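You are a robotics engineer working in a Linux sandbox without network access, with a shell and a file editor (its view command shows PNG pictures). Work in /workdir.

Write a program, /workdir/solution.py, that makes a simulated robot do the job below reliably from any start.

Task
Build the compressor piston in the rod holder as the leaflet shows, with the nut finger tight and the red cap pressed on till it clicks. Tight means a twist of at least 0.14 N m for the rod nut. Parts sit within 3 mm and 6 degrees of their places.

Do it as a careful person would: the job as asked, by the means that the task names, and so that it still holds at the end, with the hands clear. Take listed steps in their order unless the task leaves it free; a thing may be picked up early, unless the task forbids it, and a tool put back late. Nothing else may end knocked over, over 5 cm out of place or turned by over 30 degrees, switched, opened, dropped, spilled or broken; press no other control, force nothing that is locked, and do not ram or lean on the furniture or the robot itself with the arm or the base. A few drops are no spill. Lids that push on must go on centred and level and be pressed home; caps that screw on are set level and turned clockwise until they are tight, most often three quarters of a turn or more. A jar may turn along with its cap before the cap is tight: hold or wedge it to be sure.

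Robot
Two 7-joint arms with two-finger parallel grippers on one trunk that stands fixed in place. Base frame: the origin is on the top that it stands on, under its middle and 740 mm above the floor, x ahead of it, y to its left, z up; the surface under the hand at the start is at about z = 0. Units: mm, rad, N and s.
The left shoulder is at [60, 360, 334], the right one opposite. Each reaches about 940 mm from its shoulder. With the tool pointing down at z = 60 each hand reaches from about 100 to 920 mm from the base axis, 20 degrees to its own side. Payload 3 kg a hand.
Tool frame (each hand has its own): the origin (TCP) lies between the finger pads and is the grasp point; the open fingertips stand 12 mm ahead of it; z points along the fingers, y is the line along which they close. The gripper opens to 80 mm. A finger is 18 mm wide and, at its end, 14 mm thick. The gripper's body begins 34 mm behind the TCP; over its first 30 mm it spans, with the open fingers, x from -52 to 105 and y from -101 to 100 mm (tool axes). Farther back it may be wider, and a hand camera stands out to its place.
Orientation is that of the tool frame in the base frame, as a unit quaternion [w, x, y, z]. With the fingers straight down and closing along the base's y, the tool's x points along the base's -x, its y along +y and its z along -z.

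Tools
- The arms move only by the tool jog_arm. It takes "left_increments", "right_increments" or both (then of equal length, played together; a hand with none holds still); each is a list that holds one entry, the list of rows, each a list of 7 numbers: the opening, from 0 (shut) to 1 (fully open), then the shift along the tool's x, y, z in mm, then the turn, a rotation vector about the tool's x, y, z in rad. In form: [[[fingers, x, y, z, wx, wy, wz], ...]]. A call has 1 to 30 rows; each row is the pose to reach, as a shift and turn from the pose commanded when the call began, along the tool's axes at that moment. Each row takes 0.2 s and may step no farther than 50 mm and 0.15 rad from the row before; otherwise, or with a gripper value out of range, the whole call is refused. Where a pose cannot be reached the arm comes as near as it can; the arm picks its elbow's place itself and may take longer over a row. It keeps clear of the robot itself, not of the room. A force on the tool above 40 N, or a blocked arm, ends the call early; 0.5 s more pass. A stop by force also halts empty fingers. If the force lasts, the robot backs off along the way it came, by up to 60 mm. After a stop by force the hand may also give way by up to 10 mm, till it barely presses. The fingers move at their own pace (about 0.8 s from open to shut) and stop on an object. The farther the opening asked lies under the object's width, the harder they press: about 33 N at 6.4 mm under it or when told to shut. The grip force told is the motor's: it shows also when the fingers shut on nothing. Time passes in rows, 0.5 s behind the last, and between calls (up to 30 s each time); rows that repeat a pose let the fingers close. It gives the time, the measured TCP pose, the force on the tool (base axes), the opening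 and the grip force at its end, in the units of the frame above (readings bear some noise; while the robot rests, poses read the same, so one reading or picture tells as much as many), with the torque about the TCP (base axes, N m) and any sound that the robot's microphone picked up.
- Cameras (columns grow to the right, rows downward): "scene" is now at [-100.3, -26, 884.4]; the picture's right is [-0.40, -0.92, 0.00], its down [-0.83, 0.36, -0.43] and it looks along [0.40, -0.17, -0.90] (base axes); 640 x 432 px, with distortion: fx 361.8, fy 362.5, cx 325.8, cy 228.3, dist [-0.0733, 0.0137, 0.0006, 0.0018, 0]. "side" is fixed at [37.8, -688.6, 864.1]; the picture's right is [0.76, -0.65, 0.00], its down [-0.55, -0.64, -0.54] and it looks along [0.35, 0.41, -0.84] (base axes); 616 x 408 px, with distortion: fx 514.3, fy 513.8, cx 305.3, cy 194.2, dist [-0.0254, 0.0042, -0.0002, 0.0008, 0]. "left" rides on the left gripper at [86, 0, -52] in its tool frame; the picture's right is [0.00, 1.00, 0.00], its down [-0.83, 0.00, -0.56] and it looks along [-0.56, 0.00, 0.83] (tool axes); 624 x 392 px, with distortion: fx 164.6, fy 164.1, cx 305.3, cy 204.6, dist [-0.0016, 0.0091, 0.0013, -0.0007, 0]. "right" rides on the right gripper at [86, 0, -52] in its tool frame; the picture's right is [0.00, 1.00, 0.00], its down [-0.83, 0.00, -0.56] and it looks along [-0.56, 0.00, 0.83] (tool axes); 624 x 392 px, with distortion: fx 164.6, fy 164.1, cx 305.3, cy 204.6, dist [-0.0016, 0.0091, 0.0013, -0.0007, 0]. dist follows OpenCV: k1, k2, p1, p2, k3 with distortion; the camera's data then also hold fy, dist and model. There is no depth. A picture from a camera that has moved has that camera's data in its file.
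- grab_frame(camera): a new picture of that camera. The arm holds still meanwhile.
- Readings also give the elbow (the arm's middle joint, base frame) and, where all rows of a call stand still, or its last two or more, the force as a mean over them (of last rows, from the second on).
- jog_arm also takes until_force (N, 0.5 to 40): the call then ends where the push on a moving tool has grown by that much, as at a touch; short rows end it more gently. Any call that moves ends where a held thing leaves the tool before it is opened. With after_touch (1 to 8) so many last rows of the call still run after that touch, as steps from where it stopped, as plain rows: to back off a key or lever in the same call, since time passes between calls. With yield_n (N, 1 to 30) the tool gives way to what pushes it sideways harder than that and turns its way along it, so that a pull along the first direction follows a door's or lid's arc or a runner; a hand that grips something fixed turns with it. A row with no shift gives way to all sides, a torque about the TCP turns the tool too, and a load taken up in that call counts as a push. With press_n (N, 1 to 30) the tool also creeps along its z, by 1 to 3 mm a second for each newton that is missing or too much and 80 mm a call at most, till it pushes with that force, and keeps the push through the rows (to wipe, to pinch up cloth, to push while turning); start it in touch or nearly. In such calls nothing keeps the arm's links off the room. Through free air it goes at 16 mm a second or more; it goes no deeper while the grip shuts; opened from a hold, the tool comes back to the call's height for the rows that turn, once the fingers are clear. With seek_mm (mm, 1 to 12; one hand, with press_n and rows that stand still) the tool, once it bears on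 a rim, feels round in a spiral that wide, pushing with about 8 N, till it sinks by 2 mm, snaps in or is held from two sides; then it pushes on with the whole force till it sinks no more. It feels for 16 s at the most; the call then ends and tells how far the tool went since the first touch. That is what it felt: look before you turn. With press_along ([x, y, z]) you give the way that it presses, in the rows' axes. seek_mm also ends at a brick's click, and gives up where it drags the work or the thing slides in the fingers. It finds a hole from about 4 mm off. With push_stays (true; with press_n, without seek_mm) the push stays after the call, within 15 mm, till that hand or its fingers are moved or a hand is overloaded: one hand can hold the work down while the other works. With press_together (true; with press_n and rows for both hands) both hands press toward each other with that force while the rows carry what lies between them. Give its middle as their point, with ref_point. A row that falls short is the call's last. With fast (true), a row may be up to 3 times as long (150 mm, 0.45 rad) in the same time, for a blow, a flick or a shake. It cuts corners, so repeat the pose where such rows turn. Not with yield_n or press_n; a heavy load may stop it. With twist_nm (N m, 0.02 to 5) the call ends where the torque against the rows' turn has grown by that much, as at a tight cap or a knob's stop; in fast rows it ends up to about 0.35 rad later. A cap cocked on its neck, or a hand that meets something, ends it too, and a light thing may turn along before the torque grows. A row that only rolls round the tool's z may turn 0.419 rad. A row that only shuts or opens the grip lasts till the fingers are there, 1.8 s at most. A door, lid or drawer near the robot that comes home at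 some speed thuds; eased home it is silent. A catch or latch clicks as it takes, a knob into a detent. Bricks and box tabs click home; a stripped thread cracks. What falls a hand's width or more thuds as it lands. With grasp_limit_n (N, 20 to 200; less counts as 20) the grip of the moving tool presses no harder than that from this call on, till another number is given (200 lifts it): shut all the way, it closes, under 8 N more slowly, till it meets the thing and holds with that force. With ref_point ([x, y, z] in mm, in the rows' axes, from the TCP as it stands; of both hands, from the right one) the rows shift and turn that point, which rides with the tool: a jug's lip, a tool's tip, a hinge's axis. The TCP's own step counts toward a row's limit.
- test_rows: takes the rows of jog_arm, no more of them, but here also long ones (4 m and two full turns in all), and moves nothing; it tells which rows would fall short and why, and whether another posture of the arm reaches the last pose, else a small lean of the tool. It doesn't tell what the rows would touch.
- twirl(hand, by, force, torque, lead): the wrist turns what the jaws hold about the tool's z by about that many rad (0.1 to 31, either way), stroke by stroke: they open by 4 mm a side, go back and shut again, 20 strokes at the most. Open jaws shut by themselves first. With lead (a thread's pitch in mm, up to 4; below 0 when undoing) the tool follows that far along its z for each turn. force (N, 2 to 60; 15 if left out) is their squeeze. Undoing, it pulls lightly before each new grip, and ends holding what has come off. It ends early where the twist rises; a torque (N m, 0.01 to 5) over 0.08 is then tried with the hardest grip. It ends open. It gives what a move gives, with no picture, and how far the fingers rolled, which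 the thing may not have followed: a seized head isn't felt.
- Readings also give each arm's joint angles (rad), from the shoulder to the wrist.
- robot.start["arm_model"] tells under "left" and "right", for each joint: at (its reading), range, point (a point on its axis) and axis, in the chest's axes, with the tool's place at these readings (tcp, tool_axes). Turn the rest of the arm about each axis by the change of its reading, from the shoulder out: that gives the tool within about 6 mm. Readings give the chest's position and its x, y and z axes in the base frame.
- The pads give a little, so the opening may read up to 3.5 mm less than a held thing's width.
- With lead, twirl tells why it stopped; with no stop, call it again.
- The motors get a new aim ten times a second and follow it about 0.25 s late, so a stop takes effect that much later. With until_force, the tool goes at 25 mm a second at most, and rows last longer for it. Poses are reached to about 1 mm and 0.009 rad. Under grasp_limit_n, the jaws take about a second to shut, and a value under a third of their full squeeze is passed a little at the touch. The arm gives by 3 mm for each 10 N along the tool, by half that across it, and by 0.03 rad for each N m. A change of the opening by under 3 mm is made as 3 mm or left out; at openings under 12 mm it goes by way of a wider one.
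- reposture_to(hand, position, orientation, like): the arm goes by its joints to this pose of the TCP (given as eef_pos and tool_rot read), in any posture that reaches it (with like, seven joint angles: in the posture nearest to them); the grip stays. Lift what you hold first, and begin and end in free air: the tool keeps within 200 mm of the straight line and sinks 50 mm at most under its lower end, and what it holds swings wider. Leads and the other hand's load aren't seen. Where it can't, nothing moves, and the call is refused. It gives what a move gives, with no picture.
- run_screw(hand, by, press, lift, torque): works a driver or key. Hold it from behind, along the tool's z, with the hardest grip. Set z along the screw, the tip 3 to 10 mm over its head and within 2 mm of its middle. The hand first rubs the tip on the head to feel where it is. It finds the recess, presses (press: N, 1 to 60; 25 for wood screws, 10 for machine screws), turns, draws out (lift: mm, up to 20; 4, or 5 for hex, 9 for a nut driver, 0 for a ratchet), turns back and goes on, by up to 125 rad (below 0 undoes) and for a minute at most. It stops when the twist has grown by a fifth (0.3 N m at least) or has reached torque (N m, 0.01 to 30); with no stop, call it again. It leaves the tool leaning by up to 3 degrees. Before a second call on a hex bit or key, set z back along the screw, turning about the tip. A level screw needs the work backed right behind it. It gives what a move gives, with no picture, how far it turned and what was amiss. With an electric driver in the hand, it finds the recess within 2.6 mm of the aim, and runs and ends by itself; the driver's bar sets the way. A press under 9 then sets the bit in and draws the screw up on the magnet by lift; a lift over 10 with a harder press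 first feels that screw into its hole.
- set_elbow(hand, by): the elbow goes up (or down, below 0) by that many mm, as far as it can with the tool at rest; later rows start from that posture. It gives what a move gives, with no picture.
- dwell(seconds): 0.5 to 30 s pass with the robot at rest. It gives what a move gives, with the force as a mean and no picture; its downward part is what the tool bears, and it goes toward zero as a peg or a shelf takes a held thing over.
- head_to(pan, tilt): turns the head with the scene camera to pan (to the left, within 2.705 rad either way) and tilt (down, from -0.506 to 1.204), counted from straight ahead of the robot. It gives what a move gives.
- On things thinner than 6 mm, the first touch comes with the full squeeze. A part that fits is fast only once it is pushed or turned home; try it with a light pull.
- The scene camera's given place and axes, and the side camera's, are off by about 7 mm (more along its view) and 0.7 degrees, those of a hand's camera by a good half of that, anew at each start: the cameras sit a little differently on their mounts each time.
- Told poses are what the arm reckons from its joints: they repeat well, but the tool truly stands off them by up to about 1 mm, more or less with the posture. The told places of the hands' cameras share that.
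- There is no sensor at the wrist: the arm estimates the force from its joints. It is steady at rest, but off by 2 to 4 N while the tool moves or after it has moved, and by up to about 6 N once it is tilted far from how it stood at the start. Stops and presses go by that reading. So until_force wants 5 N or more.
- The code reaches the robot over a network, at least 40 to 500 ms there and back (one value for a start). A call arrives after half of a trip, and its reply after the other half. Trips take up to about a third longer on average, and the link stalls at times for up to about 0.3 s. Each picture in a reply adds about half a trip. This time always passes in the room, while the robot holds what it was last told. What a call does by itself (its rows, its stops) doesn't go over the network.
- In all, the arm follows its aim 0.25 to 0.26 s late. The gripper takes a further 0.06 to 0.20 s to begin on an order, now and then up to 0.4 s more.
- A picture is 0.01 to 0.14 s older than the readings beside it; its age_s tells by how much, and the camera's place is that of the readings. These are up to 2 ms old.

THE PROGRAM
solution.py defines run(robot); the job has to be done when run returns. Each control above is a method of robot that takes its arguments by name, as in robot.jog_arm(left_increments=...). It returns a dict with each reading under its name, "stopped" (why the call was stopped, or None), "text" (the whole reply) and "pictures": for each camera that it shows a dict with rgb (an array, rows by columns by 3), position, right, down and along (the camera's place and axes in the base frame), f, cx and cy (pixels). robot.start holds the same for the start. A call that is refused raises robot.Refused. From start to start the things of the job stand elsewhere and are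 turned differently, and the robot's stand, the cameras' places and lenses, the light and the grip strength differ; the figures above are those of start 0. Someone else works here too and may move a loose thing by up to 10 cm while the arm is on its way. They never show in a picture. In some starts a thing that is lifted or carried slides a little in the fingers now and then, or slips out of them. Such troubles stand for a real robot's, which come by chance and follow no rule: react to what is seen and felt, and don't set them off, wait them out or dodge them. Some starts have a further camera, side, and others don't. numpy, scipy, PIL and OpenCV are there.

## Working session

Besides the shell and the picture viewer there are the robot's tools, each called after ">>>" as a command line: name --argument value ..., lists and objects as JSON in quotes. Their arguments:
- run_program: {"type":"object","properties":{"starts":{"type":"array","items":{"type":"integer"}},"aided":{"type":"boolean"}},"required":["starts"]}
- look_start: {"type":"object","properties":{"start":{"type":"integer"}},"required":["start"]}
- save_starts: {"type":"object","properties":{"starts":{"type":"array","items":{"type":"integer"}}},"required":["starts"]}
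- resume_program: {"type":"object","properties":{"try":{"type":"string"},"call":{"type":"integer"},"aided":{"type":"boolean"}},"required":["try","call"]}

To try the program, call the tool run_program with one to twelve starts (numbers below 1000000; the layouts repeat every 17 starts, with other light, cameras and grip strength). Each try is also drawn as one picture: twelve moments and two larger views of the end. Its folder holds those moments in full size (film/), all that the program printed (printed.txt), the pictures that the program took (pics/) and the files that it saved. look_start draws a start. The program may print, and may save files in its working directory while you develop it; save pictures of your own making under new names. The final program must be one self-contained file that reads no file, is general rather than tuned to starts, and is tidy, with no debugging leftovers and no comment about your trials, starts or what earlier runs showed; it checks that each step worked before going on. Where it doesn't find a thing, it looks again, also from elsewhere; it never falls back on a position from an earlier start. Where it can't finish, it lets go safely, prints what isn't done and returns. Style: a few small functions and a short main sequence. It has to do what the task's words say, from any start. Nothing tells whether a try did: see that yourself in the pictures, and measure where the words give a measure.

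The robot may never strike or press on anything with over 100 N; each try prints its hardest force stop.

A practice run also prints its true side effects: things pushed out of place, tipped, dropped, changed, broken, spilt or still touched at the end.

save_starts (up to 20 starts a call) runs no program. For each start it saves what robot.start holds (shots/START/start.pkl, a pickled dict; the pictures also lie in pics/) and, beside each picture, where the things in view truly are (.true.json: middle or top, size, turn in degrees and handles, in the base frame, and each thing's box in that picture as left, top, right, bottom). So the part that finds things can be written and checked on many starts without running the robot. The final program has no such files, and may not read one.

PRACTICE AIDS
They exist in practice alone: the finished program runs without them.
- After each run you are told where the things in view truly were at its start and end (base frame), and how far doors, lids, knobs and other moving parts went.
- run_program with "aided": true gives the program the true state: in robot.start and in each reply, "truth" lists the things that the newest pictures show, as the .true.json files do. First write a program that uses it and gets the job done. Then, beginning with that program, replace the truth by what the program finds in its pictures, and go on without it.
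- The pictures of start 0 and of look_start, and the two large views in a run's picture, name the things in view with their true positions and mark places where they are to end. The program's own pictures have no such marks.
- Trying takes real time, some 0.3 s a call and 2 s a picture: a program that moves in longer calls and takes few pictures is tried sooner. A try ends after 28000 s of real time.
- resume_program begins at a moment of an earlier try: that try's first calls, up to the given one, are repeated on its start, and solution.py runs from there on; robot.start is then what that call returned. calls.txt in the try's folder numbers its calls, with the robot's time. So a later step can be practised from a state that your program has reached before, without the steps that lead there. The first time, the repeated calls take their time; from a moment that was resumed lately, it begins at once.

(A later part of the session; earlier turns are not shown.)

```bash
cd /workdir; for d in runs/029*; do echo $d; cat $d/printed.txt; grep -E "VIEW|STEP" $d/log.txt | tr '\n' ';'; echo; grep "PIC" $d/log.txt | grep overview | tail -3; done
```

```text
runs/029_start70
dowel pin NoWay('neither hand can get at it')
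cap Trouble('it is not where it was')
band carrier Trouble('it is not where it was')
piston rod the arm stopped: stopped in row 17 (left hand): the force on the tool passed its limit at 40 N (the readings are from after the stop); the commanded pose is now the measured one
piston rod the arm stopped: stopped in row 20 (left hand): the force on the tool passed its limit at 40 N (the readings are from after the stop); the commanded pose is now the measured one
ring carrier [339.0, 23.0, 7.0] 143.0 180
dowel pin [544.0, 405.0, 21.0] -66.0 0
dowel pin the arm stopped: stopped in row 20 (left hand): the force on the tool passed its limit at 40 N (the readings are from after the stop); the commanded pose is now the measured one
dowel pin [556.0, 378.0, 21.0] -66.0 0
rod washer [557.0, 330.0, 12.0] -60.0 0
rod nut [266.0, 141.0, 10.0] 105.0 90
rod nut the hand finds no way there
rod nut the hand finds no way there
robot time 345.4 calls 209 cpu 18
STEP dowel pin -17 145;STEP dowel pin -17 145;STEP washer 0 167;STEP nut 0 171;STEP cap 0 186;STEP ring carrier 0 100;STEP ring carrier 0 100;STEP band carrier 0 140;STEP rod 0 10;VIEW 188 dowel pin [544.0, 405.0, 21.0];VIEW 192 dowel pin [556.0, 378.0, 21.0];VIEW 196 dowel pin [556.0, 378.0, 21.0];VIEW 200 rod washer [557.0, 330.0, 12.0];VIEW 204 rod washer [557.0, 330.0, 12.0];
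170 PIC overview/view/look
173 PIC overview/view/look
176 PIC overview/view/look
runs/029_start72
dowel pin NoWay('neither hand can get at it')
piston rod [245.0, 412.0, 13.0] -36.0 95
piston rod the hand finds no way there
piston rod the hand finds no way there
band carrier [369.0, 282.0, 18.0] 158.0 153
rod washer [482.0, 309.0, 20.0] -102.0 0
rod nut [376.0, 95.0, 6.0] -21.0 0
thread cap [420.0, 182.0, 7.0] -109.0 0
robot time 329.6 calls 203 cpu 17
STEP dowel pin -17 145;STEP dowel pin -17 145;STEP washer 0 167;STEP nut 0 171;STEP cap 0 186;STEP ring carrier 0 100;STEP ring carrier 0 100;STEP band carrier 0 140;STEP rod 0 10;VIEW 183 rod washer [482.0, 309.0, 20.0];VIEW 187 rod washer [482.0, 309.0, 20.0];VIEW 191 rod nut [376.0, 95.0, 6.0];VIEW 195 rod nut [376.0, 95.0, 6.0];VIEW 199 thread cap [420.0, 182.0, 7.0];VIEW 203 thread cap [420.0, 182.0, 7.0];
170 PIC overview/view/look
173 PIC overview/view/look
176 PIC overview/view/look
runs/029_start74
dowel pin NoWay('neither hand can get at it')
piston rod [443.0, 100.0, 13.0] 165.0 95
ring carrier [348.0, -106.0, 7.0] -22.0 180
band carrier [385.0, 293.0, 15.0] -87.0 13
dowel pin [438.0, 430.0, 21.0] -103.0 0
dowel pin [434.0, 401.0, 24.0] -102.0 20
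rod washer [423.0, 371.0, 20.0] -103.0 0
rod nut [311.0, 148.0, 6.0] -76.0 0
robot time 395.9 calls 218 cpu 18
STEP dowel pin -17 145;STEP dowel pin -17 145;STEP washer 0 167;STEP nut 0 171;STEP cap 0 186;STEP ring carrier 0 100;STEP ring carrier 0 100;STEP band carrier 0 140;STEP rod 0 10;VIEW 182 piston rod [443.0, 100.0, 13.0];VIEW 186 piston rod [443.0, 100.0, 13.0];VIEW 190 dowel pin [438.0, 430.0, 21.0];VIEW 194 dowel pin [438.0, 430.0, 21.0];VIEW 198 dowel pin [434.0, 401.0, 24.0];VIEW 202 dowel pin [434.0, 401.0, 24.0];VIEW 206 rod washer [423.0, 371.0, 20.0];VIEW 210 rod washer [423.0, 371.0, 20.0];VIEW 214 rod nut [311.0, 148.0, 6.0];VIEW 218 rod nut [311.0, 148.0, 6.0];
173 PIC overview/view/look
176 PIC overview/view/look
179 PIC overview/view/look
runs/029_start75
dowel pin NoWay('neither hand can get at it')
piston rod [318.0, 226.0, 47.0] -50.0 117
piston rod the hand finds no way there
piston rod the hand finds no way there
ring carrier [373.0, 327.0, 19.0] -133.0 29
band carrier [419.0, 311.0, 14.0] -74.0 12
dowel pin [474.0, 309.0, 21.0] -108.0 0
dowel pin [465.0, 281.0, 21.0] -108.0 0
rod washer [405.0, 168.0, 2.0] -63.0 180
rod nut [369.0, 89.0, 6.0] -54.0 0
robot time 403.6 calls 217 cpu 17
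STEP dowel pin -17 145;STEP dowel pin -17 145;STEP washer 0 167;STEP nut 0 171;STEP cap 0 186;STEP ring carrier 0 100;STEP ring carrier 0 100;STEP band carrier 0 140;STEP rod 0 10;VIEW 189 dowel pin [474.0, 309.0, 21.0];VIEW 193 dowel pin [474.0, 309.0, 21.0];VIEW 197 dowel pin [465.0, 281.0, 21.0];VIEW 201 dowel pin [465.0, 281.0, 21.0];VIEW 205 rod washer [405.0, 168.0, 2.0];VIEW 209 rod washer [405.0, 168.0, 2.0];VIEW 213 rod nut [369.0, 89.0, 6.0];VIEW 217 rod nut [369.0, 89.0, 6.0];
176 PIC overview/view/look
179 PIC overview/view/look
182 PIC overview/view/look
```

>>> run_program --starts '[60,71,85,86,88,90,92,93,94,97,99,101]' --aided true

```text
start 60: the program ran to its end; ended at 1234 s after 750 calls; force stops 0; side effects: none; picture: runs/030_start60/film.png
truly, at the start (base frame, mm): piston rod middle [520.0, 476.0, 103.0], turned -105.0 degrees; bottom plate middle [278.0, 261.0, 10.0], turned -96.0 degrees; rider band middle [257.0, -71.0, 6.0], turned -63.0 degrees; ring carrier middle [177.0, 213.0, 7.0], turned -91.0 degrees; scraper ring middle [361.0, 0.0, 4.0], turned -109.0 degrees; ring carrier middle [210.0, 396.0, 7.0], turned -83.0 degrees; sealing ring middle [206.0, 131.0, 4.0], turned -70.0 degrees; ring carrier middle [150.0, 504.0, 7.0], turned -64.0 degrees; sealing ring middle [210.0, 39.0, 4.0], turned -117.0 degrees; band carrier middle [362.0, 334.0, 9.0], turned -64.0 degrees; rider band middle [404.0, -102.0, 6.0], turned -100.0 degrees; dowel pin middle [507.0, 428.0, 21.0], turned -105.0 degrees; dowel pin middle [499.0, 399.0, 21.0], turned -105.0 degrees; top plate middle [331.0, 431.0, 5.0], turned -73.0 degrees; rod washer middle [491.0, 368.0, 20.0], turned -105.0 degrees; rod nut middle [407.0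, 132.0, 6.0], turned -66.0 degrees
truly, at the end (base frame, mm): piston rod middle [360.0, 220.0, 103.0], turned -89.0 degrees; bottom plate middle [360.0, 220.0, 90.0], turned -172.0 degrees; rider band middle [360.0, 220.0, 94.0], turned -48.0 degrees; ring carrier middle [360.0, 220.0, 107.0], turned -92.0 degrees; scraper ring middle [360.0, 221.0, 109.0], turned 11.0 degrees; ring carrier middle [360.0, 220.0, 120.0], turned -113.0 degrees; sealing ring middle [360.0, 220.0, 123.0], turned -55.0 degrees; ring carrier middle [360.0, 220.0, 134.0], turned -139.0 degrees; sealing ring middle [360.0, 220.0, 136.0], turned -102.0 degrees; band carrier middle [360.0, 220.0, 149.0], turned -91.0 degrees; rider band middle [360.0, 220.0, 151.0], turned 5.0 degrees; dowel pin middle [360.0, 203.0, 156.0], turned 59.0 degrees; top plate middle [337.0, 405.0, 27.0], turned 21.0 degrees; rod washer middle [491.0, 368.0, 20.0], turned -105.0 degrees; rod nut middle [407.0, 132.0, 6.0], turned -66.0 degrees; thread cap middle [284.0, 207.0, 7.0], turned -89.0 degrees
bottom plate: the arm stopped: stopped in row 6 (right hand): the held thing left the tool; the commanded pose is now the measured one
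bottom plate: it had to be moved out of a tight spot
top plate: the arm stopped: stopped in row 9 (left hand): the held thing left the tool; the commanded pose is now the measured one
top plate: it is not where it was
top plate: it is not where it was
top plate: it is not where it was
top plate: it is not where it was
top plate: it is nowhere to be seen
top plate: it is nowhere to be seen
top plate: it is nowhere to be seen
top plate: it is nowhere to be seen
top plate: it is nowhere to be seen
Stopped: the top plate could not be seated. Not built in: top plate, washer, nut, cap.
robot time 1233.9 calls 750 cpu 62

start 71: the program ran to its end; ended at 1168 s after 470 calls; force stops 0; side effects: none; picture: runs/030_start71/film.png
truly, at the start (base frame, mm): piston rod middle [573.0, 342.0, 103.0], turned -112.0 degrees; bottom plate middle [429.0, 334.0, 10.0], turned -94.0 degrees; rider band middle [176.0, -87.0, 6.0], turned -86.0 degrees; ring carrier middle [213.0, 223.0, 7.0], turned -100.0 degrees; scraper ring middle [355.0, 27.0, 4.0], turned -103.0 degrees; ring carrier middle [278.0, 309.0, 7.0], turned -56.0 degrees; sealing ring middle [207.0, 143.0, 4.0], turned -79.0 degrees; ring carrier middle [202.0, 545.0, 7.0], turned -105.0 degrees; sealing ring middle [211.0, 11.0, 4.0], turned -109.0 degrees; band carrier middle [350.0, 423.0, 9.0], turned -116.0 degrees; rider band middle [259.0, -76.0, 6.0], turned -86.0 degrees; dowel pin middle [554.0, 296.0, 21.0], turned -112.0 degrees; dowel pin middle [543.0, 268.0, 21.0], turned -112.0 degrees; top plate middle [463.0, 513.0, 5.0], turned -80.0 degrees; rod washer middle [531.0, 238.0, 20.0], turned -112.0 degrees; rod nut middle [393.0, 136.0, 6.0], turned -87.0 degrees
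truly, at the end (base frame, mm): piston rod middle [360.0, 220.0, 103.0], turned -91.0 degrees; bottom plate middle [360.0, 220.0, 90.0], turned -141.0 degrees; rider band middle [360.0, 220.0, 151.0], turned -72.0 degrees; ring carrier middle [360.0, 220.0, 120.0], turned -42.0 degrees; scraper ring middle [360.0, 220.0, 109.0], turned -46.0 degrees; ring carrier middle [360.0, 220.0, 107.0], turned -118.0 degrees; sealing ring middle [360.0, 220.0, 122.0], turned -52.0 degrees; ring carrier middle [360.0, 220.0, 133.0], turned 178.0 degrees; sealing ring middle [360.0, 220.0, 136.0], turned -112.0 degrees; band carrier middle [360.0, 220.0, 149.0], turned -93.0 degrees; rider band middle [360.0, 220.0, 94.0], turned -72.0 degrees; dowel pin middle [359.0, 204.0, 155.0], turned 75.0 degrees; dowel pin middle [361.0, 237.0, 155.0], turned -128.0 degrees; top plate middle [360.0, 220.0, 162.0], turned -95.0 degrees; rod washer middle [360.0, 220.0, 169.0], turned -163.0 degrees; rod nut middle [360.0, 220.0, 177.0], turned -21.0 degrees
The piston is built.
robot time 1167.9 calls 470 cpu 29

start 85: the program ran to its end; ended at 449 s after 289 calls; force stops 0; side effects: none; picture: runs/030_start85/film.png
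truly, at the start (base frame, mm): piston rod middle [528.0, 51.0, 103.0], turned -88.0 degrees; bottom plate middle [250.0, -138.0, 10.0], turned -68.0 degrees; rider band middle [255.0, -507.0, 6.0], turned -111.0 degrees; ring carrier middle [222.0, -47.0, 7.0], turned -96.0 degrees; scraper ring middle [389.0, -435.0, 4.0], turned -71.0 degrees; ring carrier middle [178.0, 35.0, 7.0], turned -78.0 degrees; sealing ring middle [179.0, -260.0, 4.0], turned -81.0 degrees; ring carrier middle [282.0, 39.0, 7.0], turned -114.0 degrees; sealing ring middle [213.0, -360.0, 4.0], turned -95.0 degrees; band carrier middle [369.0, 21.0, 9.0], turned -79.0 degrees; rider band middle [390.0, -526.0, 6.0], turned -98.0 degrees; dowel pin middle [529.0, 1.0, 21.0], turned -88.0 degrees; dowel pin middle [531.0, -29.0, 21.0], turned -88.0 degrees; top plate middle [336.0, 162.0, 5.0], turned -111.0 degrees; rod washer middle [532.0, -61.0, 20.0], turned -88.0 degrees; rod nut middle [269.0, -215.0, 6.0], turned -104.0 degrees
truly, at the end (base frame, mm): piston rod middle [423.0, -262.0, 13.0], turned -159.0 degrees; bottom plate middle [250.0, -138.0, 10.0], turned -68.0 degrees; rider band middle [255.0, -507.0, 6.0], turned -111.0 degrees; ring carrier middle [222.0, -47.0, 7.0], turned -96.0 degrees; scraper ring middle [389.0, -435.0, 4.0], turned -71.0 degrees; ring carrier middle [178.0, 35.0, 7.0], turned -78.0 degrees; sealing ring middle [179.0, -260.0, 4.0], turned -81.0 degrees; ring carrier middle [282.0, 39.0, 7.0], turned -114.0 degrees; sealing ring middle [213.0, -360.0, 4.0], turned -95.0 degrees; band carrier middle [369.0, 21.0, 9.0], turned -79.0 degrees; rider band middle [390.0, -526.0, 6.0], turned -98.0 degrees; dowel pin middle [531.0, -29.0, 21.0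], turned -88.0 degrees; top plate middle [336.0, 162.0, 5.0], turned -111.0 degrees; rod washer middle [532.0, -61.0, 20.0], turned -88.0 degrees; rod nut middle [269.0, -215.0, 6.0], turned -104.0 degrees; thread cap middle [411.0, -281.0, 7.0], turned -85.0 degrees
rod: the arm stopped: stopped in row 11 (right hand): the held thing left the tool; the commanded pose is now the measured one
rod: it is not between the fingers
rod: it is not between the fingers
rod: it is not between the fingers
rod: it is not between the fingers
rod: it is not between the fingers
rod: it is not between the fingers
rod: it is not between the fingers
rod: it is not between the fingers
rod: it is not between the fingers
Stopped: the rod could not be seated. Not built in: rod, bottom plate, rider band, ring carrier, scraper ring, ring carrier, sealing ring, ring carrier, sealing ring, band carrier, rider band, dowel pin, dowel pin, top plate, washer, nut, cap.
robot time 448.8 calls 289 cpu 25

start 86: the program ran to its end; ended at 1060 s after 510 calls; force stops 0; side effects: none; picture: runs/030_start86/film.png
truly, at the start (base frame, mm): piston rod middle [481.0, 404.0, 103.0], turned -61.0 degrees; bottom plate middle [251.0, 248.0, 10.0], turned -88.0 degrees; rider band middle [142.0, -72.0, 6.0], turned -95.0 degrees; ring carrier middle [291.0, 350.0, 7.0], turned -61.0 degrees; scraper ring middle [406.0, 19.0, 4.0], turned -87.0 degrees; ring carrier middle [303.0, 433.0, 7.0], turned -93.0 degrees; sealing ring middle [203.0, 141.0, 4.0], turned -66.0 degrees; ring carrier middle [212.0, 501.0, 7.0], turned -78.0 degrees; sealing ring middle [231.0, 21.0, 4.0], turned -83.0 degrees; band carrier middle [384.0, 335.0, 9.0], turned -99.0 degrees; rider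 band middle [350.0, -76.0, 6.0], turned -99.0 degrees; dowel pin middle [505.0, 360.0, 21.0], turned -61.0 degrees; dowel pin middle [519.0, 334.0, 21.0], turned -61.0 degrees; top plate middle [306.0, 511.0, 5.0], turned -95.0 degrees; rod washer middle [534.0, 306.0, 20.0], turned -61.0 degrees; rod nut middle [357.0, 138.0, 6.0], turned -88.0 degrees
truly, at the end (base frame, mm): piston rod middle [360.0, 220.0, 103.0], turned -90.0 degrees; bottom plate middle [360.0, 220.0, 90.0], turned 6.0 degrees; rider band middle [360.0, 220.0, 151.0], turned -99.0 degrees; ring carrier middle [360.0, 220.0, 107.0], turned -92.0 degrees; scraper ring middle [360.0, 220.0, 109.0], turned 18.0 degrees; ring carrier middle [360.0, 220.0, 120.0], turned -140.0 degrees; sealing ring middle [360.0, 220.0, 122.0], turned -37.0 degrees; ring carrier middle [360.0, 220.0, 133.0], turned -140.0 degrees; sealing ring middle [360.0, 220.0, 136.0], turned -53.0 degrees; band carrier middle [360.0, 220.0, 149.0], turned -91.0 degrees; rider band middle [360.0, 220.0, 94.0], turned -24.0 degrees; dowel pin middle [360.0, 204.0, 155.0], turned 101.0 degrees; dowel pin middle [360.0, 237.0, 155.0], turned -124.0 degrees; top plate middle [360.0, 220.0, 162.0], turned -91.0 degrees; rod washer middle [360.0, 220.0, 169.0], turned -155.0 degrees; rod nut middle [360.0, 220.0, 177.0], turned -61.0 degrees
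The piston is built.
robot time 1059.8 calls 510 cpu 28

start 88: the program ran to its end; ended at 992 s after 488 calls; force stops 0; side effects: none; picture: runs/030_start88/film.png
truly, at the start (base frame, mm): piston rod middle [573.0, 342.0, 103.0], turned -112.0 degrees; bottom plate middle [429.0, 334.0, 10.0], turned -94.0 degrees; rider band middle [176.0, -87.0, 6.0], turned -86.0 degrees; ring carrier middle [213.0, 223.0, 7.0], turned -100.0 degrees; scraper ring middle [355.0, 27.0, 4.0], turned -103.0 degrees; ring carrier middle [278.0, 309.0, 7.0], turned -56.0 degrees; sealing ring middle [207.0, 143.0, 4.0], turned -79.0 degrees; ring carrier middle [202.0, 545.0, 7.0], turned -105.0 degrees; sealing ring middle [211.0, 11.0, 4.0], turned -109.0 degrees; band carrier middle [350.0, 423.0, 9.0], turned -116.0 degrees; rider band middle [259.0, -76.0, 6.0], turned -86.0 degrees; dowel pin middle [554.0, 296.0, 21.0], turned -112.0 degrees; dowel pin middle [543.0, 268.0, 21.0], turned -112.0 degrees; top plate middle [463.0, 513.0, 5.0], turned -80.0 degrees; rod washer middle [531.0, 238.0, 20.0], turned -112.0 degrees; rod nut middle [393.0, 136.0, 6.0], turned -87.0 degrees
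truly, at the end (base frame, mm): piston rod middle [360.0, 220.0, 103.0], turned -91.0 degrees; bottom plate middle [360.0, 220.0, 90.0], turned -138.0 degrees; rider band middle [354.0, 435.0, 23.0], turned 51.0 degrees; ring carrier middle [360.0, 220.0, 107.0], turned -39.0 degrees; scraper ring middle [359.0, 220.0, 109.0], turned -40.0 degrees; ring carrier middle [360.0, 220.0, 120.0], turned -74.0 degrees; sealing ring middle [359.0, 220.0, 123.0], turned -44.0 degrees; ring carrier middle [360.0, 220.0, 134.0], turned -167.0 degrees; sealing ring middle [359.0, 220.0, 136.0], turned -96.0 degrees; band carrier middle [354.0, 435.0, 26.0], turned 76.0 degrees; rider band middle [360.0, 220.0, 94.0], turned -71.0 degrees; top plate middle [354.0, 430.0, 13.0], turned 77.0 degrees; rod washer middle [355.0, 315.0, 2.0], turned 153.0 degrees; rod nut middle [360.0, 220.0, 177.0], turned -62.0 degrees; thread cap middle [360.0, 220.0, 193.0], turned -16.0 degrees; setting block middle [553.0, 294.0, 18.0], turned -112.0 degrees
ring carrier: it is not where it was
The piston is built.
robot time 991.5 calls 488 cpu 30

start 90: the program ran to its end; ended at 1110 s after 507 calls; force stops 0; side effects: none; picture: runs/030_start90/film.png
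truly, at the start (base frame, mm): piston rod middle [518.0, 31.0, 103.0], turned -98.0 degrees; bottom plate middle [218.0, -186.0, 10.0], turned -116.0 degrees; rider band middle [234.0, -510.0, 6.0], turned -72.0 degrees; ring carrier middle [186.0, -47.0, 7.0], turned -87.0 degrees; scraper ring middle [335.0, -392.0, 4.0], turned -62.0 degrees; ring carrier middle [248.0, 27.0, 7.0], turned -96.0 degrees; sealing ring middle [215.0, -302.0, 4.0], turned -79.0 degrees; ring carrier middle [213.0, 122.0, 7.0], turned -97.0 degrees; sealing ring middle [213.0, -426.0, 4.0], turned -96.0 degrees; band carrier middle [324.0, 33.0, 9.0], turned -100.0 degrees; rider band middle [414.0, -497.0, 6.0], turned -123.0 degrees; dowel pin middle [512.0, -19.0, 21.0], turned -98.0 degrees; dowel pin middle [508.0, -48.0, 21.0], turned -98.0 degrees; top plate middle [407.0, 136.0, 5.0], turned -114.0 degrees; rod washer middle [504.0, -80.0, 20.0], turned -98.0 degrees; rod nut middle [388.0, -272.0, 6.0], turned -89.0 degrees
truly, at the end (base frame, mm): piston rod middle [360.0, -180.0, 103.0], turned -89.0 degrees; bottom plate middle [360.0, -180.0, 90.0], turned -160.0 degrees; rider band middle [360.0, -180.0, 151.0], turned -12.0 degrees; ring carrier middle [360.0, -180.0, 107.0], turned -86.0 degrees; scraper ring middle [360.0, -179.0, 109.0], turned -31.0 degrees; ring carrier middle [360.0, -180.0, 120.0], turned -126.0 degrees; sealing ring middle [359.0, -180.0, 122.0], turned -78.0 degrees; ring carrier middle [360.0, -180.0, 133.0], turned -111.0 degrees; sealing ring middle [360.0, -180.0, 136.0], turned -50.0 degrees; band carrier middle [360.0, -180.0, 149.0], turned -91.0 degrees; rider band middle [359.0, -180.0, 94.0], turned -45.0 degrees; top plate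 middle [360.0, -180.0, 162.0], turned 88.0 degrees; rod washer middle [360.0, -180.0, 169.0], turned -118.0 degrees; rod nut middle [360.0, -180.0, 177.0], turned -104.0 degrees; thread cap middle [360.0, -180.0, 193.0], turned -67.0 degrees; leaflet middle [581.0, -380.0, 133.0], turned -95.0 degrees
rider band: it is not where it was
The piston is built.
robot time 1110.0 calls 507 cpu 29

start 92: the program ran to its end; ended at 1170 s after 511 calls; force stops 0; side effects: none; picture: runs/030_start92/film.png
truly, at the start (base frame, mm): piston rod middle [490.0, 357.0, 103.0], turned -108.0 degrees; bottom plate middle [347.0, 352.0, 10.0], turned -89.0 degrees; rider band middle [200.0, -101.0, 6.0], turned -67.0 degrees; ring carrier middle [169.0, 271.0, 7.0], turned -53.0 degrees; scraper ring middle [366.0, 12.0, 4.0], turned -85.0 degrees; ring carrier middle [187.0, 366.0, 7.0], turned -128.0 degrees; sealing ring middle [183.0, 170.0, 4.0], turned -60.0 degrees; ring carrier middle [178.0, 483.0, 7.0], turned -108.0 degrees; sealing ring middle [271.0, 18.0, 4.0], turned -86.0 degrees; band carrier middle [415.0, 469.0, 9.0], turned -77.0 degrees; rider band middle [329.0, -85.0, 6.0], turned -96.0 degrees; dowel pin middle [474.0, 309.0, 21.0], turned -108.0 degrees; dowel pin middle [465.0, 281.0, 21.0], turned -108.0 degrees; top plate middle [343.0, 561.0, 5.0], turned -93.0 degrees; rod washer middle [455.0, 250.0, 20.0], turned -108.0 degrees; rod nut middle [268.0, 156.0, 6.0], turned -55.0 degrees
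truly, at the end (base frame, mm): piston rod middle [360.0, 220.0, 103.0], turned -90.0 degrees; bottom plate middle [360.0, 220.0, 90.0], turned -119.0 degrees; rider band middle [360.0, 220.0, 151.0], turned -52.0 degrees; ring carrier middle [360.0, 220.0, 107.0], turned -39.0 degrees; scraper ring middle [360.0, 220.0, 109.0], turned 5.0 degrees; ring carrier middle [360.0, 220.0, 120.0], turned -128.0 degrees; sealing ring middle [360.0, 220.0, 122.0], turned -31.0 degrees; ring carrier middle [360.0, 220.0, 133.0], turned -168.0 degrees; sealing ring middle [360.0, 219.0, 136.0], turned -72.0 degrees; band carrier middle [360.0, 220.0, 149.0], turned -90.0 degrees; rider band middle [360.0, 220.0, 94.0], turned -81.0 degrees; dowel pin middle [360.0, 203.0, 155.0], turned 85.0 degrees; top plate middle [360.0, 220.0, 162.0], turned 90.0 degrees; rod washer middle [360.0, 220.0, 169.0], turned 173.0 degrees; rod nut middle [360.0, 220.0, 177.0], turned -31.0 degrees; thread cap middle [360.0, 220.0, 193.0], turned -45.0 degrees
dowel pin: the arm stopped: stopped in row 6 (left hand): the arm was blocked (forearm on something outside); the commanded pose is now the measured one
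The piston is built.
robot time 1169.8 calls 511 cpu 30

start 93: the program ran to its end; ended at 1026 s after 522 calls; force stops 0; side effects: none; picture: runs/030_start93/film.png
truly, at the start (base frame, mm): piston rod middle [474.0, 389.0, 103.0], turned -96.0 degrees; bottom plate middle [257.0, 240.0, 10.0], turned -112.0 degrees; rider band middle [151.0, -23.0, 6.0], turned -105.0 degrees; ring carrier middle [178.0, 219.0, 7.0], turned -93.0 degrees; scraper ring middle [368.0, -7.0, 4.0], turned -109.0 degrees; ring carrier middle [222.0, 389.0, 7.0], turned -112.0 degrees; sealing ring middle [180.0, 107.0, 4.0], turned -98.0 degrees; sealing ring middle [260.0, 23.0, 4.0], turned -67.0 degrees; band carrier middle [319.0, 382.0, 9.0], turned -64.0 degrees; rider band middle [259.0, -103.0, 6.0], turned -67.0 degrees; dowel pin middle [470.0, 339.0, 21.0], turned -96.0 degrees; dowel pin middle [467.0, 309.0, 21.0], turned -96.0 degrees; top plate middle [390.0, 506.0, 5.0], turned -59.0 degrees; rod washer middle [464.0, 277.0, 20.0], turned -96.0 degrees; rod nut middle [260.0, 116.0, 6.0], turned -118.0 degrees; thread cap middle [326.0, 72.0, 7.0], turned -59.0 degrees
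truly, at the end (base frame, mm): piston rod middle [360.0, 220.0, 103.0], turned -89.0 degrees; bottom plate middle [360.0, 220.0, 90.0], turned -22.0 degrees; rider band middle [361.0, 220.0, 94.0], turned -75.0 degrees; ring carrier middle [360.0, 220.0, 107.0], turned -63.0 degrees; scraper ring middle [360.0, 220.0, 109.0], turned -19.0 degrees; ring carrier middle [360.0, 220.0, 120.0], turned -157.0 degrees; sealing ring middle [360.0, 220.0, 122.0], turned -53.0 degrees; sealing ring middle [361.0, 220.0, 136.0], turned -82.0 degrees; band carrier middle [360.0, 220.0, 149.0], turned -87.0 degrees; rider band middle [360.0, 220.0, 151.0], turned -36.0 degrees; dowel pin middle [360.0, 237.0, 155.0], turned -143.0 degrees; dowel pin middle [361.0, 204.0, 155.0], turned 57.0 degrees; top plate middle [360.0, 220.0, 162.0], turned -90.0 degrees; rod washer middle [361.0, 220.0, 169.0], turned -160.0 degrees; rod nut middle [360.0, 220.0, 177.0], turned -86.0 degrees; thread cap middle [360.0, 220.0, 193.0], turned -45.0 degrees
dowel pin: the arm stopped: stopped in row 6 (left hand): the arm was blocked (forearm on something outside); the commanded pose is now the measured one
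dowel pin: the arm stopped: stopped in row 6 (left hand): the arm was blocked (forearm on something outside); the commanded pose is now the measured one
dowel pin: it is not between the fingers
The piston is built.
robot time 1026.1 calls 522 cpu 31

start 94: the program ran to its end; ended at 930 s after 505 calls; force stops 0; side effects: none; picture: runs/030_start94/film.png
truly, at the start (base frame, mm): piston rod middle [520.0, 476.0, 103.0], turned -105.0 degrees; bottom plate middle [278.0, 261.0, 10.0], turned -96.0 degrees; rider band middle [257.0, -71.0, 6.0], turned -63.0 degrees; ring carrier middle [177.0, 213.0, 7.0], turned -91.0 degrees; scraper ring middle [361.0, 0.0, 4.0], turned -109.0 degrees; ring carrier middle [210.0, 396.0, 7.0], turned -83.0 degrees; sealing ring middle [206.0, 131.0, 4.0], turned -70.0 degrees; ring carrier middle [150.0, 504.0, 7.0], turned -64.0 degrees; sealing ring middle [210.0, 39.0, 4.0], turned -117.0 degrees; band carrier middle [362.0, 334.0, 9.0], turned -64.0 degrees; rider band middle [404.0, -102.0, 6.0], turned -100.0 degrees; dowel pin middle [507.0, 428.0, 21.0], turned -105.0 degrees; dowel pin middle [499.0, 399.0, 21.0], turned -105.0 degrees; top plate middle [331.0, 431.0, 5.0], turned -73.0 degrees; rod washer middle [491.0, 368.0, 20.0], turned -105.0 degrees; rod nut middle [407.0, 132.0, 6.0], turned -66.0 degrees
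truly, at the end (base frame, mm): piston rod middle [360.0, 220.0, 103.0], turned -90.0 degrees; bottom plate middle [360.0, 220.0, 90.0], turned -37.0 degrees; rider band middle [361.0, 220.0, 94.0], turned -33.0 degrees; ring carrier middle [360.0, 220.0, 107.0], turned -76.0 degrees; scraper ring middle [360.0, 220.0, 109.0], turned 10.0 degrees; ring carrier middle [430.0, 214.0, 7.0], turned -111.0 degrees; sealing ring middle [206.0, 131.0, 4.0], turned -70.0 degrees; ring carrier middle [435.0, 217.0, 20.0], turned -142.0 degrees; sealing ring middle [210.0, 39.0, 4.0], turned -117.0 degrees; band carrier middle [362.0, 334.0, 9.0], turned -64.0 degrees; rider band middle [404.0, -102.0, 6.0], turned -100.0 degrees; top plate middle [331.0, 431.0, 5.0], turned -73.0 degrees; rod washer middle [491.0, 368.0, 20.0], turned -105.0 degrees; rod nut middle [407.0, 132.0, 6.0], turned -66.0 degrees; thread cap middle [284.0, 207.0, 7.0], turned -89.0 degrees; setting block middle [507.0, 426.0, 18.0], turned -105.0 degrees
bottom plate: it had to be moved out of a tight spot
ring carrier: the arm stopped: stopped in row 9 (left hand): the held thing left the tool; the commanded pose is now the measured one
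ring carrier: neither hand can get at it
ring carrier: the arm stopped: stopped in row 17 (left hand): the held thing left the tool; the commanded pose is now the measured one
ring carrier: it is not between the fingers
ring carrier: it is not where it was
ring carrier: it is not between the fingers
ring carrier: it is not where it was
ring carrier: it is not where it was
ring carrier: it is not where it was
ring carrier: it is not between the fingers
Stopped: the ring carrier could not be seated. Not built in: ring carrier, sealing ring, ring carrier, sealing ring, band carrier, rider band, dowel pin, dowel pin, top plate, washer, nut, cap.
robot time 930.3 calls 505 cpu 49

start 97: the program ran to its end; ended at 1365 s after 658 calls; force stops 0; side effects: none; picture: runs/030_start97/film.png
truly, at the start (base frame, mm): piston rod middle [416.0, 442.0, 103.0], turned -69.0 degrees; bottom plate middle [258.0, 259.0, 10.0], turned -64.0 degrees; rider band middle [150.0, -8.0, 6.0], turned -97.0 degrees; ring carrier middle [170.0, 260.0, 7.0], turned -77.0 degrees; scraper ring middle [381.0, -2.0, 4.0], turned -130.0 degrees; ring carrier middle [185.0, 430.0, 7.0], turned -104.0 degrees; sealing ring middle [225.0, 135.0, 4.0], turned -92.0 degrees; ring carrier middle [217.0, 531.0, 7.0], turned -83.0 degrees; sealing ring middle [255.0, 9.0, 4.0], turned -87.0 degrees; band carrier middle [318.0, 375.0, 9.0], turned -79.0 degrees; rider band middle [341.0, -111.0, 6.0], turned -106.0 degrees; dowel pin middle [434.0, 395.0, 21.0], turned -69.0 degrees; dowel pin middle [445.0, 367.0, 21.0], turned -69.0 degrees; top plate middle [314.0, 493.0, 5.0], turned -63.0 degrees; rod washer middle [457.0, 337.0, 20.0], turned -69.0 degrees; rod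 nut middle [469.0, 231.0, 6.0], turned -64.0 degrees
truly, at the end (base frame, mm): piston rod middle [360.0, 220.0, 103.0], turned -90.0 degrees; bottom plate middle [360.0, 220.0, 90.0], turned -10.0 degrees; rider band middle [360.0, 220.0, 94.0], turned -68.0 degrees; ring carrier middle [360.0, 220.0, 120.0], turned -63.0 degrees; scraper ring middle [360.0, 220.0, 109.0], turned -25.0 degrees; ring carrier middle [360.0, 220.0, 133.0], turned -131.0 degrees; sealing ring middle [360.0, 220.0, 122.0], turned -32.0 degrees; ring carrier middle [360.0, 220.0, 107.0], turned -125.0 degrees; sealing ring middle [360.0, 220.0, 136.0], turned -58.0 degrees; band carrier middle [360.0, 220.0, 149.0], turned -90.0 degrees; rider band middle [360.0, 220.0, 151.0], turned -31.0 degrees; dowel pin middle [360.0, 203.0, 156.0], turned 65.0 degrees; dowel pin middle [360.0, 236.0, 156.0], turned -155.0 degrees; top plate middle [360.0, 220.0, 162.0], turned -90.0 degrees; rod washer middle [359.0, 220.0, 169.0], turned -56.0 degrees; rod nut middle [360.0, 220.0, 177.0], turned -122.0 degrees
bottom plate: the arm stopped: stopped in row 5 (right hand): the held thing left the tool; the commanded pose is now the measured one
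bottom plate: it had to be moved out of a tight spot
ring carrier: the arm stopped: stopped in row 7 (left hand): the held thing left the tool; the commanded pose is now the measured one
ring carrier: the arm stopped: stopped in row 5 (left hand): the held thing left the tool; the commanded pose is now the measured one
top plate: the arm stopped: stopped in row 5 (left hand): the force on the tool changed by as much as was asked; the commanded pose now lies on the row's line, as far along as the tool got
The piston is built.
robot time 1365.3 calls 658 cpu 40

start 99: the program ran to its end; ended at 1199 s after 677 calls; force stops 0; side effects: none; picture: runs/030_start99/film.png
truly, at the start (base frame, mm): piston rod middle [488.0, 76.0, 103.0], turned -94.0 degrees; bottom plate middle [231.0, -169.0, 10.0], turned -68.0 degrees; rider band middle [222.0, -479.0, 6.0], turned -120.0 degrees; ring carrier middle [243.0, -68.0, 7.0], turned -101.0 degrees; scraper ring middle [397.0, -393.0, 4.0], turned -106.0 degrees; ring carrier middle [136.0, -66.0, 7.0], turned -80.0 degrees; sealing ring middle [192.0, -260.0, 4.0], turned -71.0 degrees; ring carrier middle [212.0, 50.0, 7.0], turned -59.0 degrees; sealing ring middle [300.0, -370.0, 4.0], turned -69.0 degrees; band carrier middle [338.0, 9.0, 9.0], turned -60.0 degrees; rider band middle [396.0, -490.0, 6.0], turned -99.0 degrees; dowel pin middle [485.0, 26.0, 21.0], turned -94.0 degrees; dowel pin middle [483.0, -4.0, 21.0], turned -94.0 degrees; top plate middle [306.0, 146.0, 5.0], turned -109.0 degrees; rod washer middle [481.0, -36.0, 20.0], turned -94.0 degrees; rod nut middle [294.0, -225.0, 6.0], turned -84.0 degrees
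truly, at the end (base frame, mm): piston rod middle [360.0, -180.0, 103.0], turned -90.0 degrees; bottom plate middle [360.0, -180.0, 90.0], turned -113.0 degrees; rider band middle [360.0, -180.0, 151.0], turned -59.0 degrees; ring carrier middle [360.0, -180.0, 107.0], turned -116.0 degrees; scraper ring middle [360.0, -181.0, 109.0], turned -122.0 degrees; ring carrier middle [360.0, -180.0, 120.0], turned -66.0 degrees; sealing ring middle [360.0, -180.0, 136.0], turned -41.0 degrees; ring carrier middle [360.0, -180.0, 134.0], turned -25.0 degrees; sealing ring middle [360.0, -180.0, 123.0], turned -9.0 degrees; band carrier middle [360.0, -180.0, 149.0], turned -91.0 degrees; rider band middle [360.0, -181.0, 94.0], turned 22.0 degrees; dowel pin middle [475.0, -71.0, 3.0], turned -5.0 degrees; dowel pin middle [361.0, -164.0, 156.0], turned 116.0 degrees; top plate middle [306.0, 146.0, 5.0], turned -109.0 degrees; rod washer middle [481.0, -37.0, 20.0], turned -94.0 degrees; rod nut middle [294.0, -225.0, 6.0], turned -84.0 degrees
ring carrier: the arm stopped: stopped in row 6 (right hand): the held thing left the tool; the commanded pose is now the measured one
rider band: the arm stopped: stopped in row 1 (right hand): the held thing left the tool; the commanded pose is now the measured one
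dowel pin: the arm stopped: stopped in row 8 (right hand): the held thing left the tool; the commanded pose is now the measured one
dowel pin: it is not between the fingers
dowel pin: it is not between the fingers
dowel pin: it is not between the fingers
dowel pin: it is not between the fingers
dowel pin: it is not between the fingers
dowel pin: it is not between the fingers
dowel pin: it is not between the fingers
dowel pin: it is not between the fingers
dowel pin: it is not between the fingers
Stopped: the dowel pin could not be seated. Not built in: dowel pin, top plate, washer, nut, cap.
robot time 1198.9 calls 677 cpu 44

start 101: the program ran to its end; ended at 1050 s after 509 calls; force stops 0; side effects: none; picture: runs/030_start101/film.png
truly, at the start (base frame, mm): piston rod middle [513.0, 340.0, 103.0], turned -99.0 degrees; bottom plate middle [368.0, 343.0, 10.0], turned -70.0 degrees; rider band middle [145.0, -30.0, 6.0], turned -65.0 degrees; ring carrier middle [226.0, 244.0, 7.0], turned -105.0 degrees; scraper ring middle [389.0, 12.0, 4.0], turned -97.0 degrees; ring carrier middle [276.0, 393.0, 7.0], turned -121.0 degrees; sealing ring middle [263.0, 97.0, 4.0], turned -61.0 degrees; ring carrier middle [118.0, 463.0, 7.0], turned -93.0 degrees; sealing ring middle [176.0, 92.0, 4.0], turned -85.0 degrees; band carrier middle [405.0, 427.0, 9.0], turned -97.0 degrees; rider band middle [337.0, -96.0, 6.0], turned -107.0 degrees; dowel pin middle [505.0, 290.0, 21.0], turned -99.0 degrees; dowel pin middle [501.0, 261.0, 21.0], turned -99.0 degrees; top plate middle [330.0, 538.0, 5.0], turned -80.0 degrees; rod washer middle [495.0, 229.0, 20.0], turned -99.0 degrees; rod nut middle [305.0, 167.0, 6.0], turned -79.0 degrees
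truly, at the end (base frame, mm): piston rod middle [360.0, 220.0, 103.0], turned -90.0 degrees; bottom plate middle [360.0, 220.0, 90.0], turned 140.0 degrees; rider band middle [360.0, 220.0, 151.0], turned -36.0 degrees; ring carrier middle [360.0, 220.0, 107.0], turned -31.0 degrees; scraper ring middle [361.0, 220.0, 109.0], turned 7.0 degrees; ring carrier middle [360.0, 220.0, 120.0], turned -153.0 degrees; sealing ring middle [360.0, 220.0, 122.0], turned -33.0 degrees; ring carrier middle [360.0, 220.0, 133.0], turned -154.0 degrees; sealing ring middle [360.0, 220.0, 136.0], turned -41.0 degrees; band carrier middle [360.0, 220.0, 149.0], turned -91.0 degrees; rider band middle [360.0, 220.0, 94.0], turned -19.0 degrees; dowel pin middle [360.0, 203.0, 155.0], turned 64.0 degrees; dowel pin middle [360.0, 236.0, 155.0], turned -131.0 degrees; top plate middle [360.0, 220.0, 162.0], turned -91.0 degrees; rod washer middle [360.0, 219.0, 169.0], turned -162.0 degrees; rod nut middle [360.0, 220.0, 177.0], turned -4.0 degrees
bottom plate: neither hand can get at it
bottom plate: it is not where it was
The piston is built.
robot time 1050.1 calls 509 cpu 30
```

View /workdir/runs/030_start88/film.png

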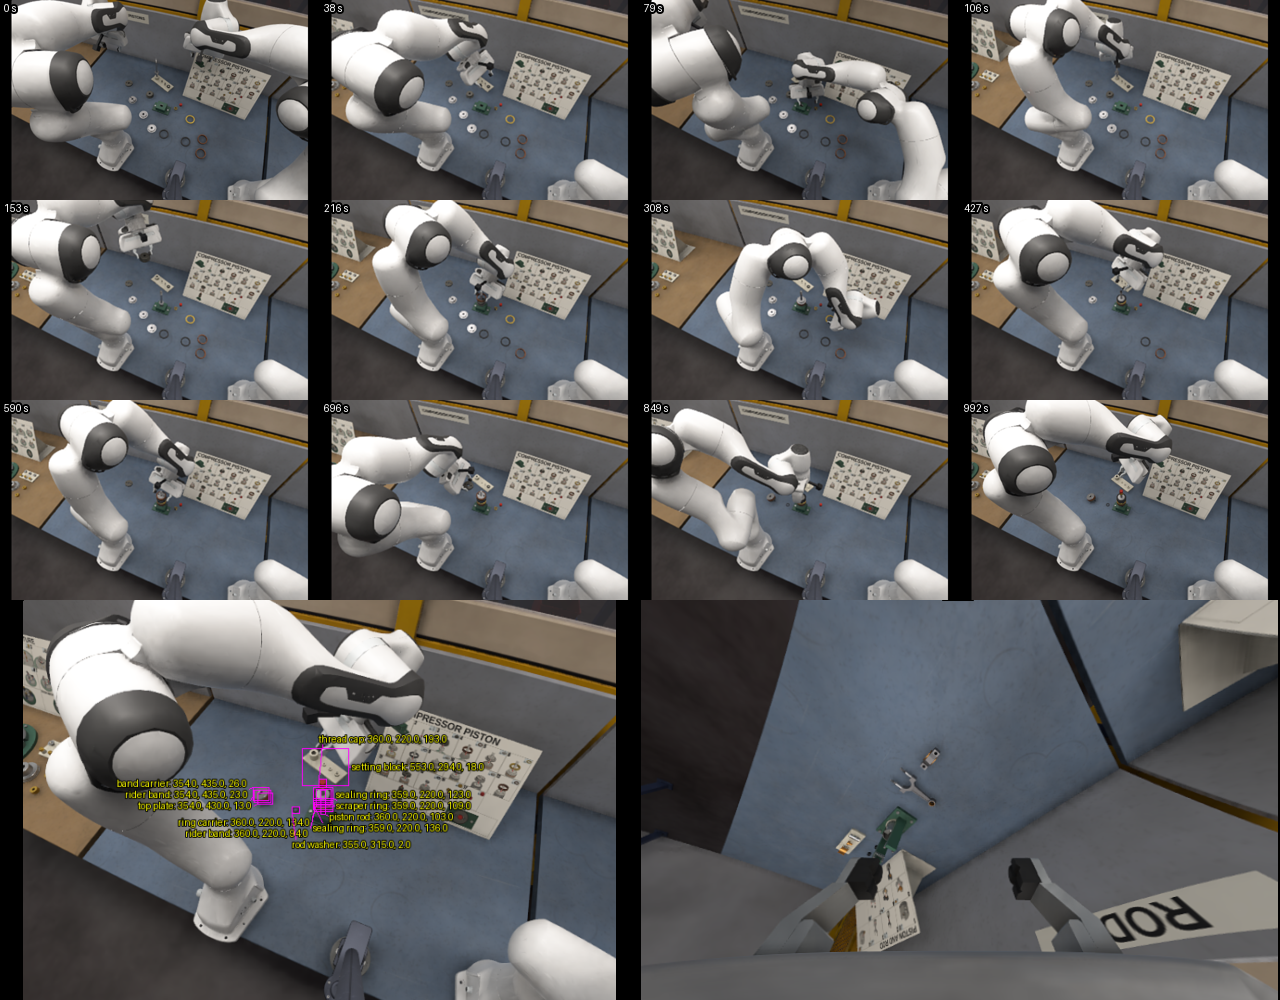

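```bash
cd /workdir; dev/lg 030_start88 "STEP band" | head -80
```

```text
STEP band carrier 0 140
  spot band carrier [349.7, 422.94, 0.0, 4.25, 0.0] 0.59 1.11
  spot band carrier [349.38, 423.25, 0.0, 4.26, 0.0] 0.63 0.45
  width 45.1
  held [0.4, -0.62, -0.68, 0.01, 0.0] 0.55
  lower [0.0, 0.0, 0.0] [0.4, -0.05, -0.14] F
  pat 0.44 F
STEP rider band 0 145
  spot rider band [175.81, -87.06, 0.0, 0.0, 0.0] 0.66 2.43
  spot rider band [175.96, -87.13, 0.0, 0.0, 0.0] 0.59 0.17
  width 54.6
  held [0.64, 0.09, 0.89, 0.0, 0.0] 0.6
  lower [0.0, 0.0, 0.0] [-0.42, 0.41, -0.94] F
  pat 0.04 F
STEP dowel pin -17 145
  spot dowel pin [542.81, 268.75, 10.0, -1.95, 0.0] 0.59 1.46
  spot dowel pin [542.88, 268.59, 10.0, -1.95, 0.0] 0.43 0.18
  width 4.5
  goal [0.03, 1.61, 0.0, -0.02, 0.0] 0.49
  lower [0.0, 0.0, 0.0] [1.14, -0.53, 0.5] F
  pat 1.0 F
STEP dowel pin 17 145
  spot dowel pin [553.87, 296.81, 10.0, -1.95, 0.0] 0.51 1.82
  spot dowel pin [553.64, 296.7, 10.0, -1.96, 0.0] 0.44 0.25
  width 4.9
  goal [0.05, -0.05, 0.0, 0.05, 0.0] 0.7
  lower [0.0, 0.0, 0.0] [0.54, -0.3, 0.0] F
  pat 1.0 F
STEP top plate 0 157
  spot top plate [463.9, 512.85, 0.0, 4.89, 0.0] 0.49 2.08
  spot top plate [463.81, 512.8, 0.0, 4.91, 0.0] 0.42 0.1
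  width 52.8
  held [-0.24, -0.94, -0.62, 0.01, 0.0] 0.59
  lower [0.0, 0.0, 0.0] [1.02, 0.3, -0.24] F
  align -0.05
  pat 0.54 F
STEP washer 0 167
  spot washer [530.68, 237.81, 18.0, -1.96, 0.0] 0.41 0.19
  spot washer [530.66, 237.73, 18.0, -1.96, 0.0] 0.29 0.09
  width 22.4
  held [-1.15, 0.25, 1.16, 0.0, 0.0] 0.53
  lower [0.0, 0.0, 0.0] [-0.15, -0.48, 0.25] F
  pat 0.34 F
STEP nut 0 171
  spot nut [392.93, 135.76, 0.0, 0.59, 0.0] 0.61 1.1
  spot nut [392.73, 136.36, 0.0, 1.62, 0.0] 0.57 0.63
  width 18.2
  held [-0.71, 0.46, -0.87, -0.02, 0.0] 0.35
  lower [0.0, 0.0, 0.0] [0.18, 0.42, 0.79] F
  twirl [360.2, 219.2, 190.7] None
  twirl [361.1, 221.2, 185.6] None
  twirl [361.3, 220.6, 184.8] the twist at the wrist rose to the torque asked for
  pat 0.34 F
STEP cap 0 186
  spot cap [431.72, 114.94, 0.0, 0.0, 0.0] 0.81 0.98
  spot cap [432.23, 115.01, 0.0, 0.0, 0.0] 0.78 0.52
  width 17.8
  held [0.86, 0.02, -1.26, 0.0, 0.0] 0.67
  lower [0.0, 0.0, 0.0] [-0.17, -0.14, 0.53] F
  pat -0.46 F
```

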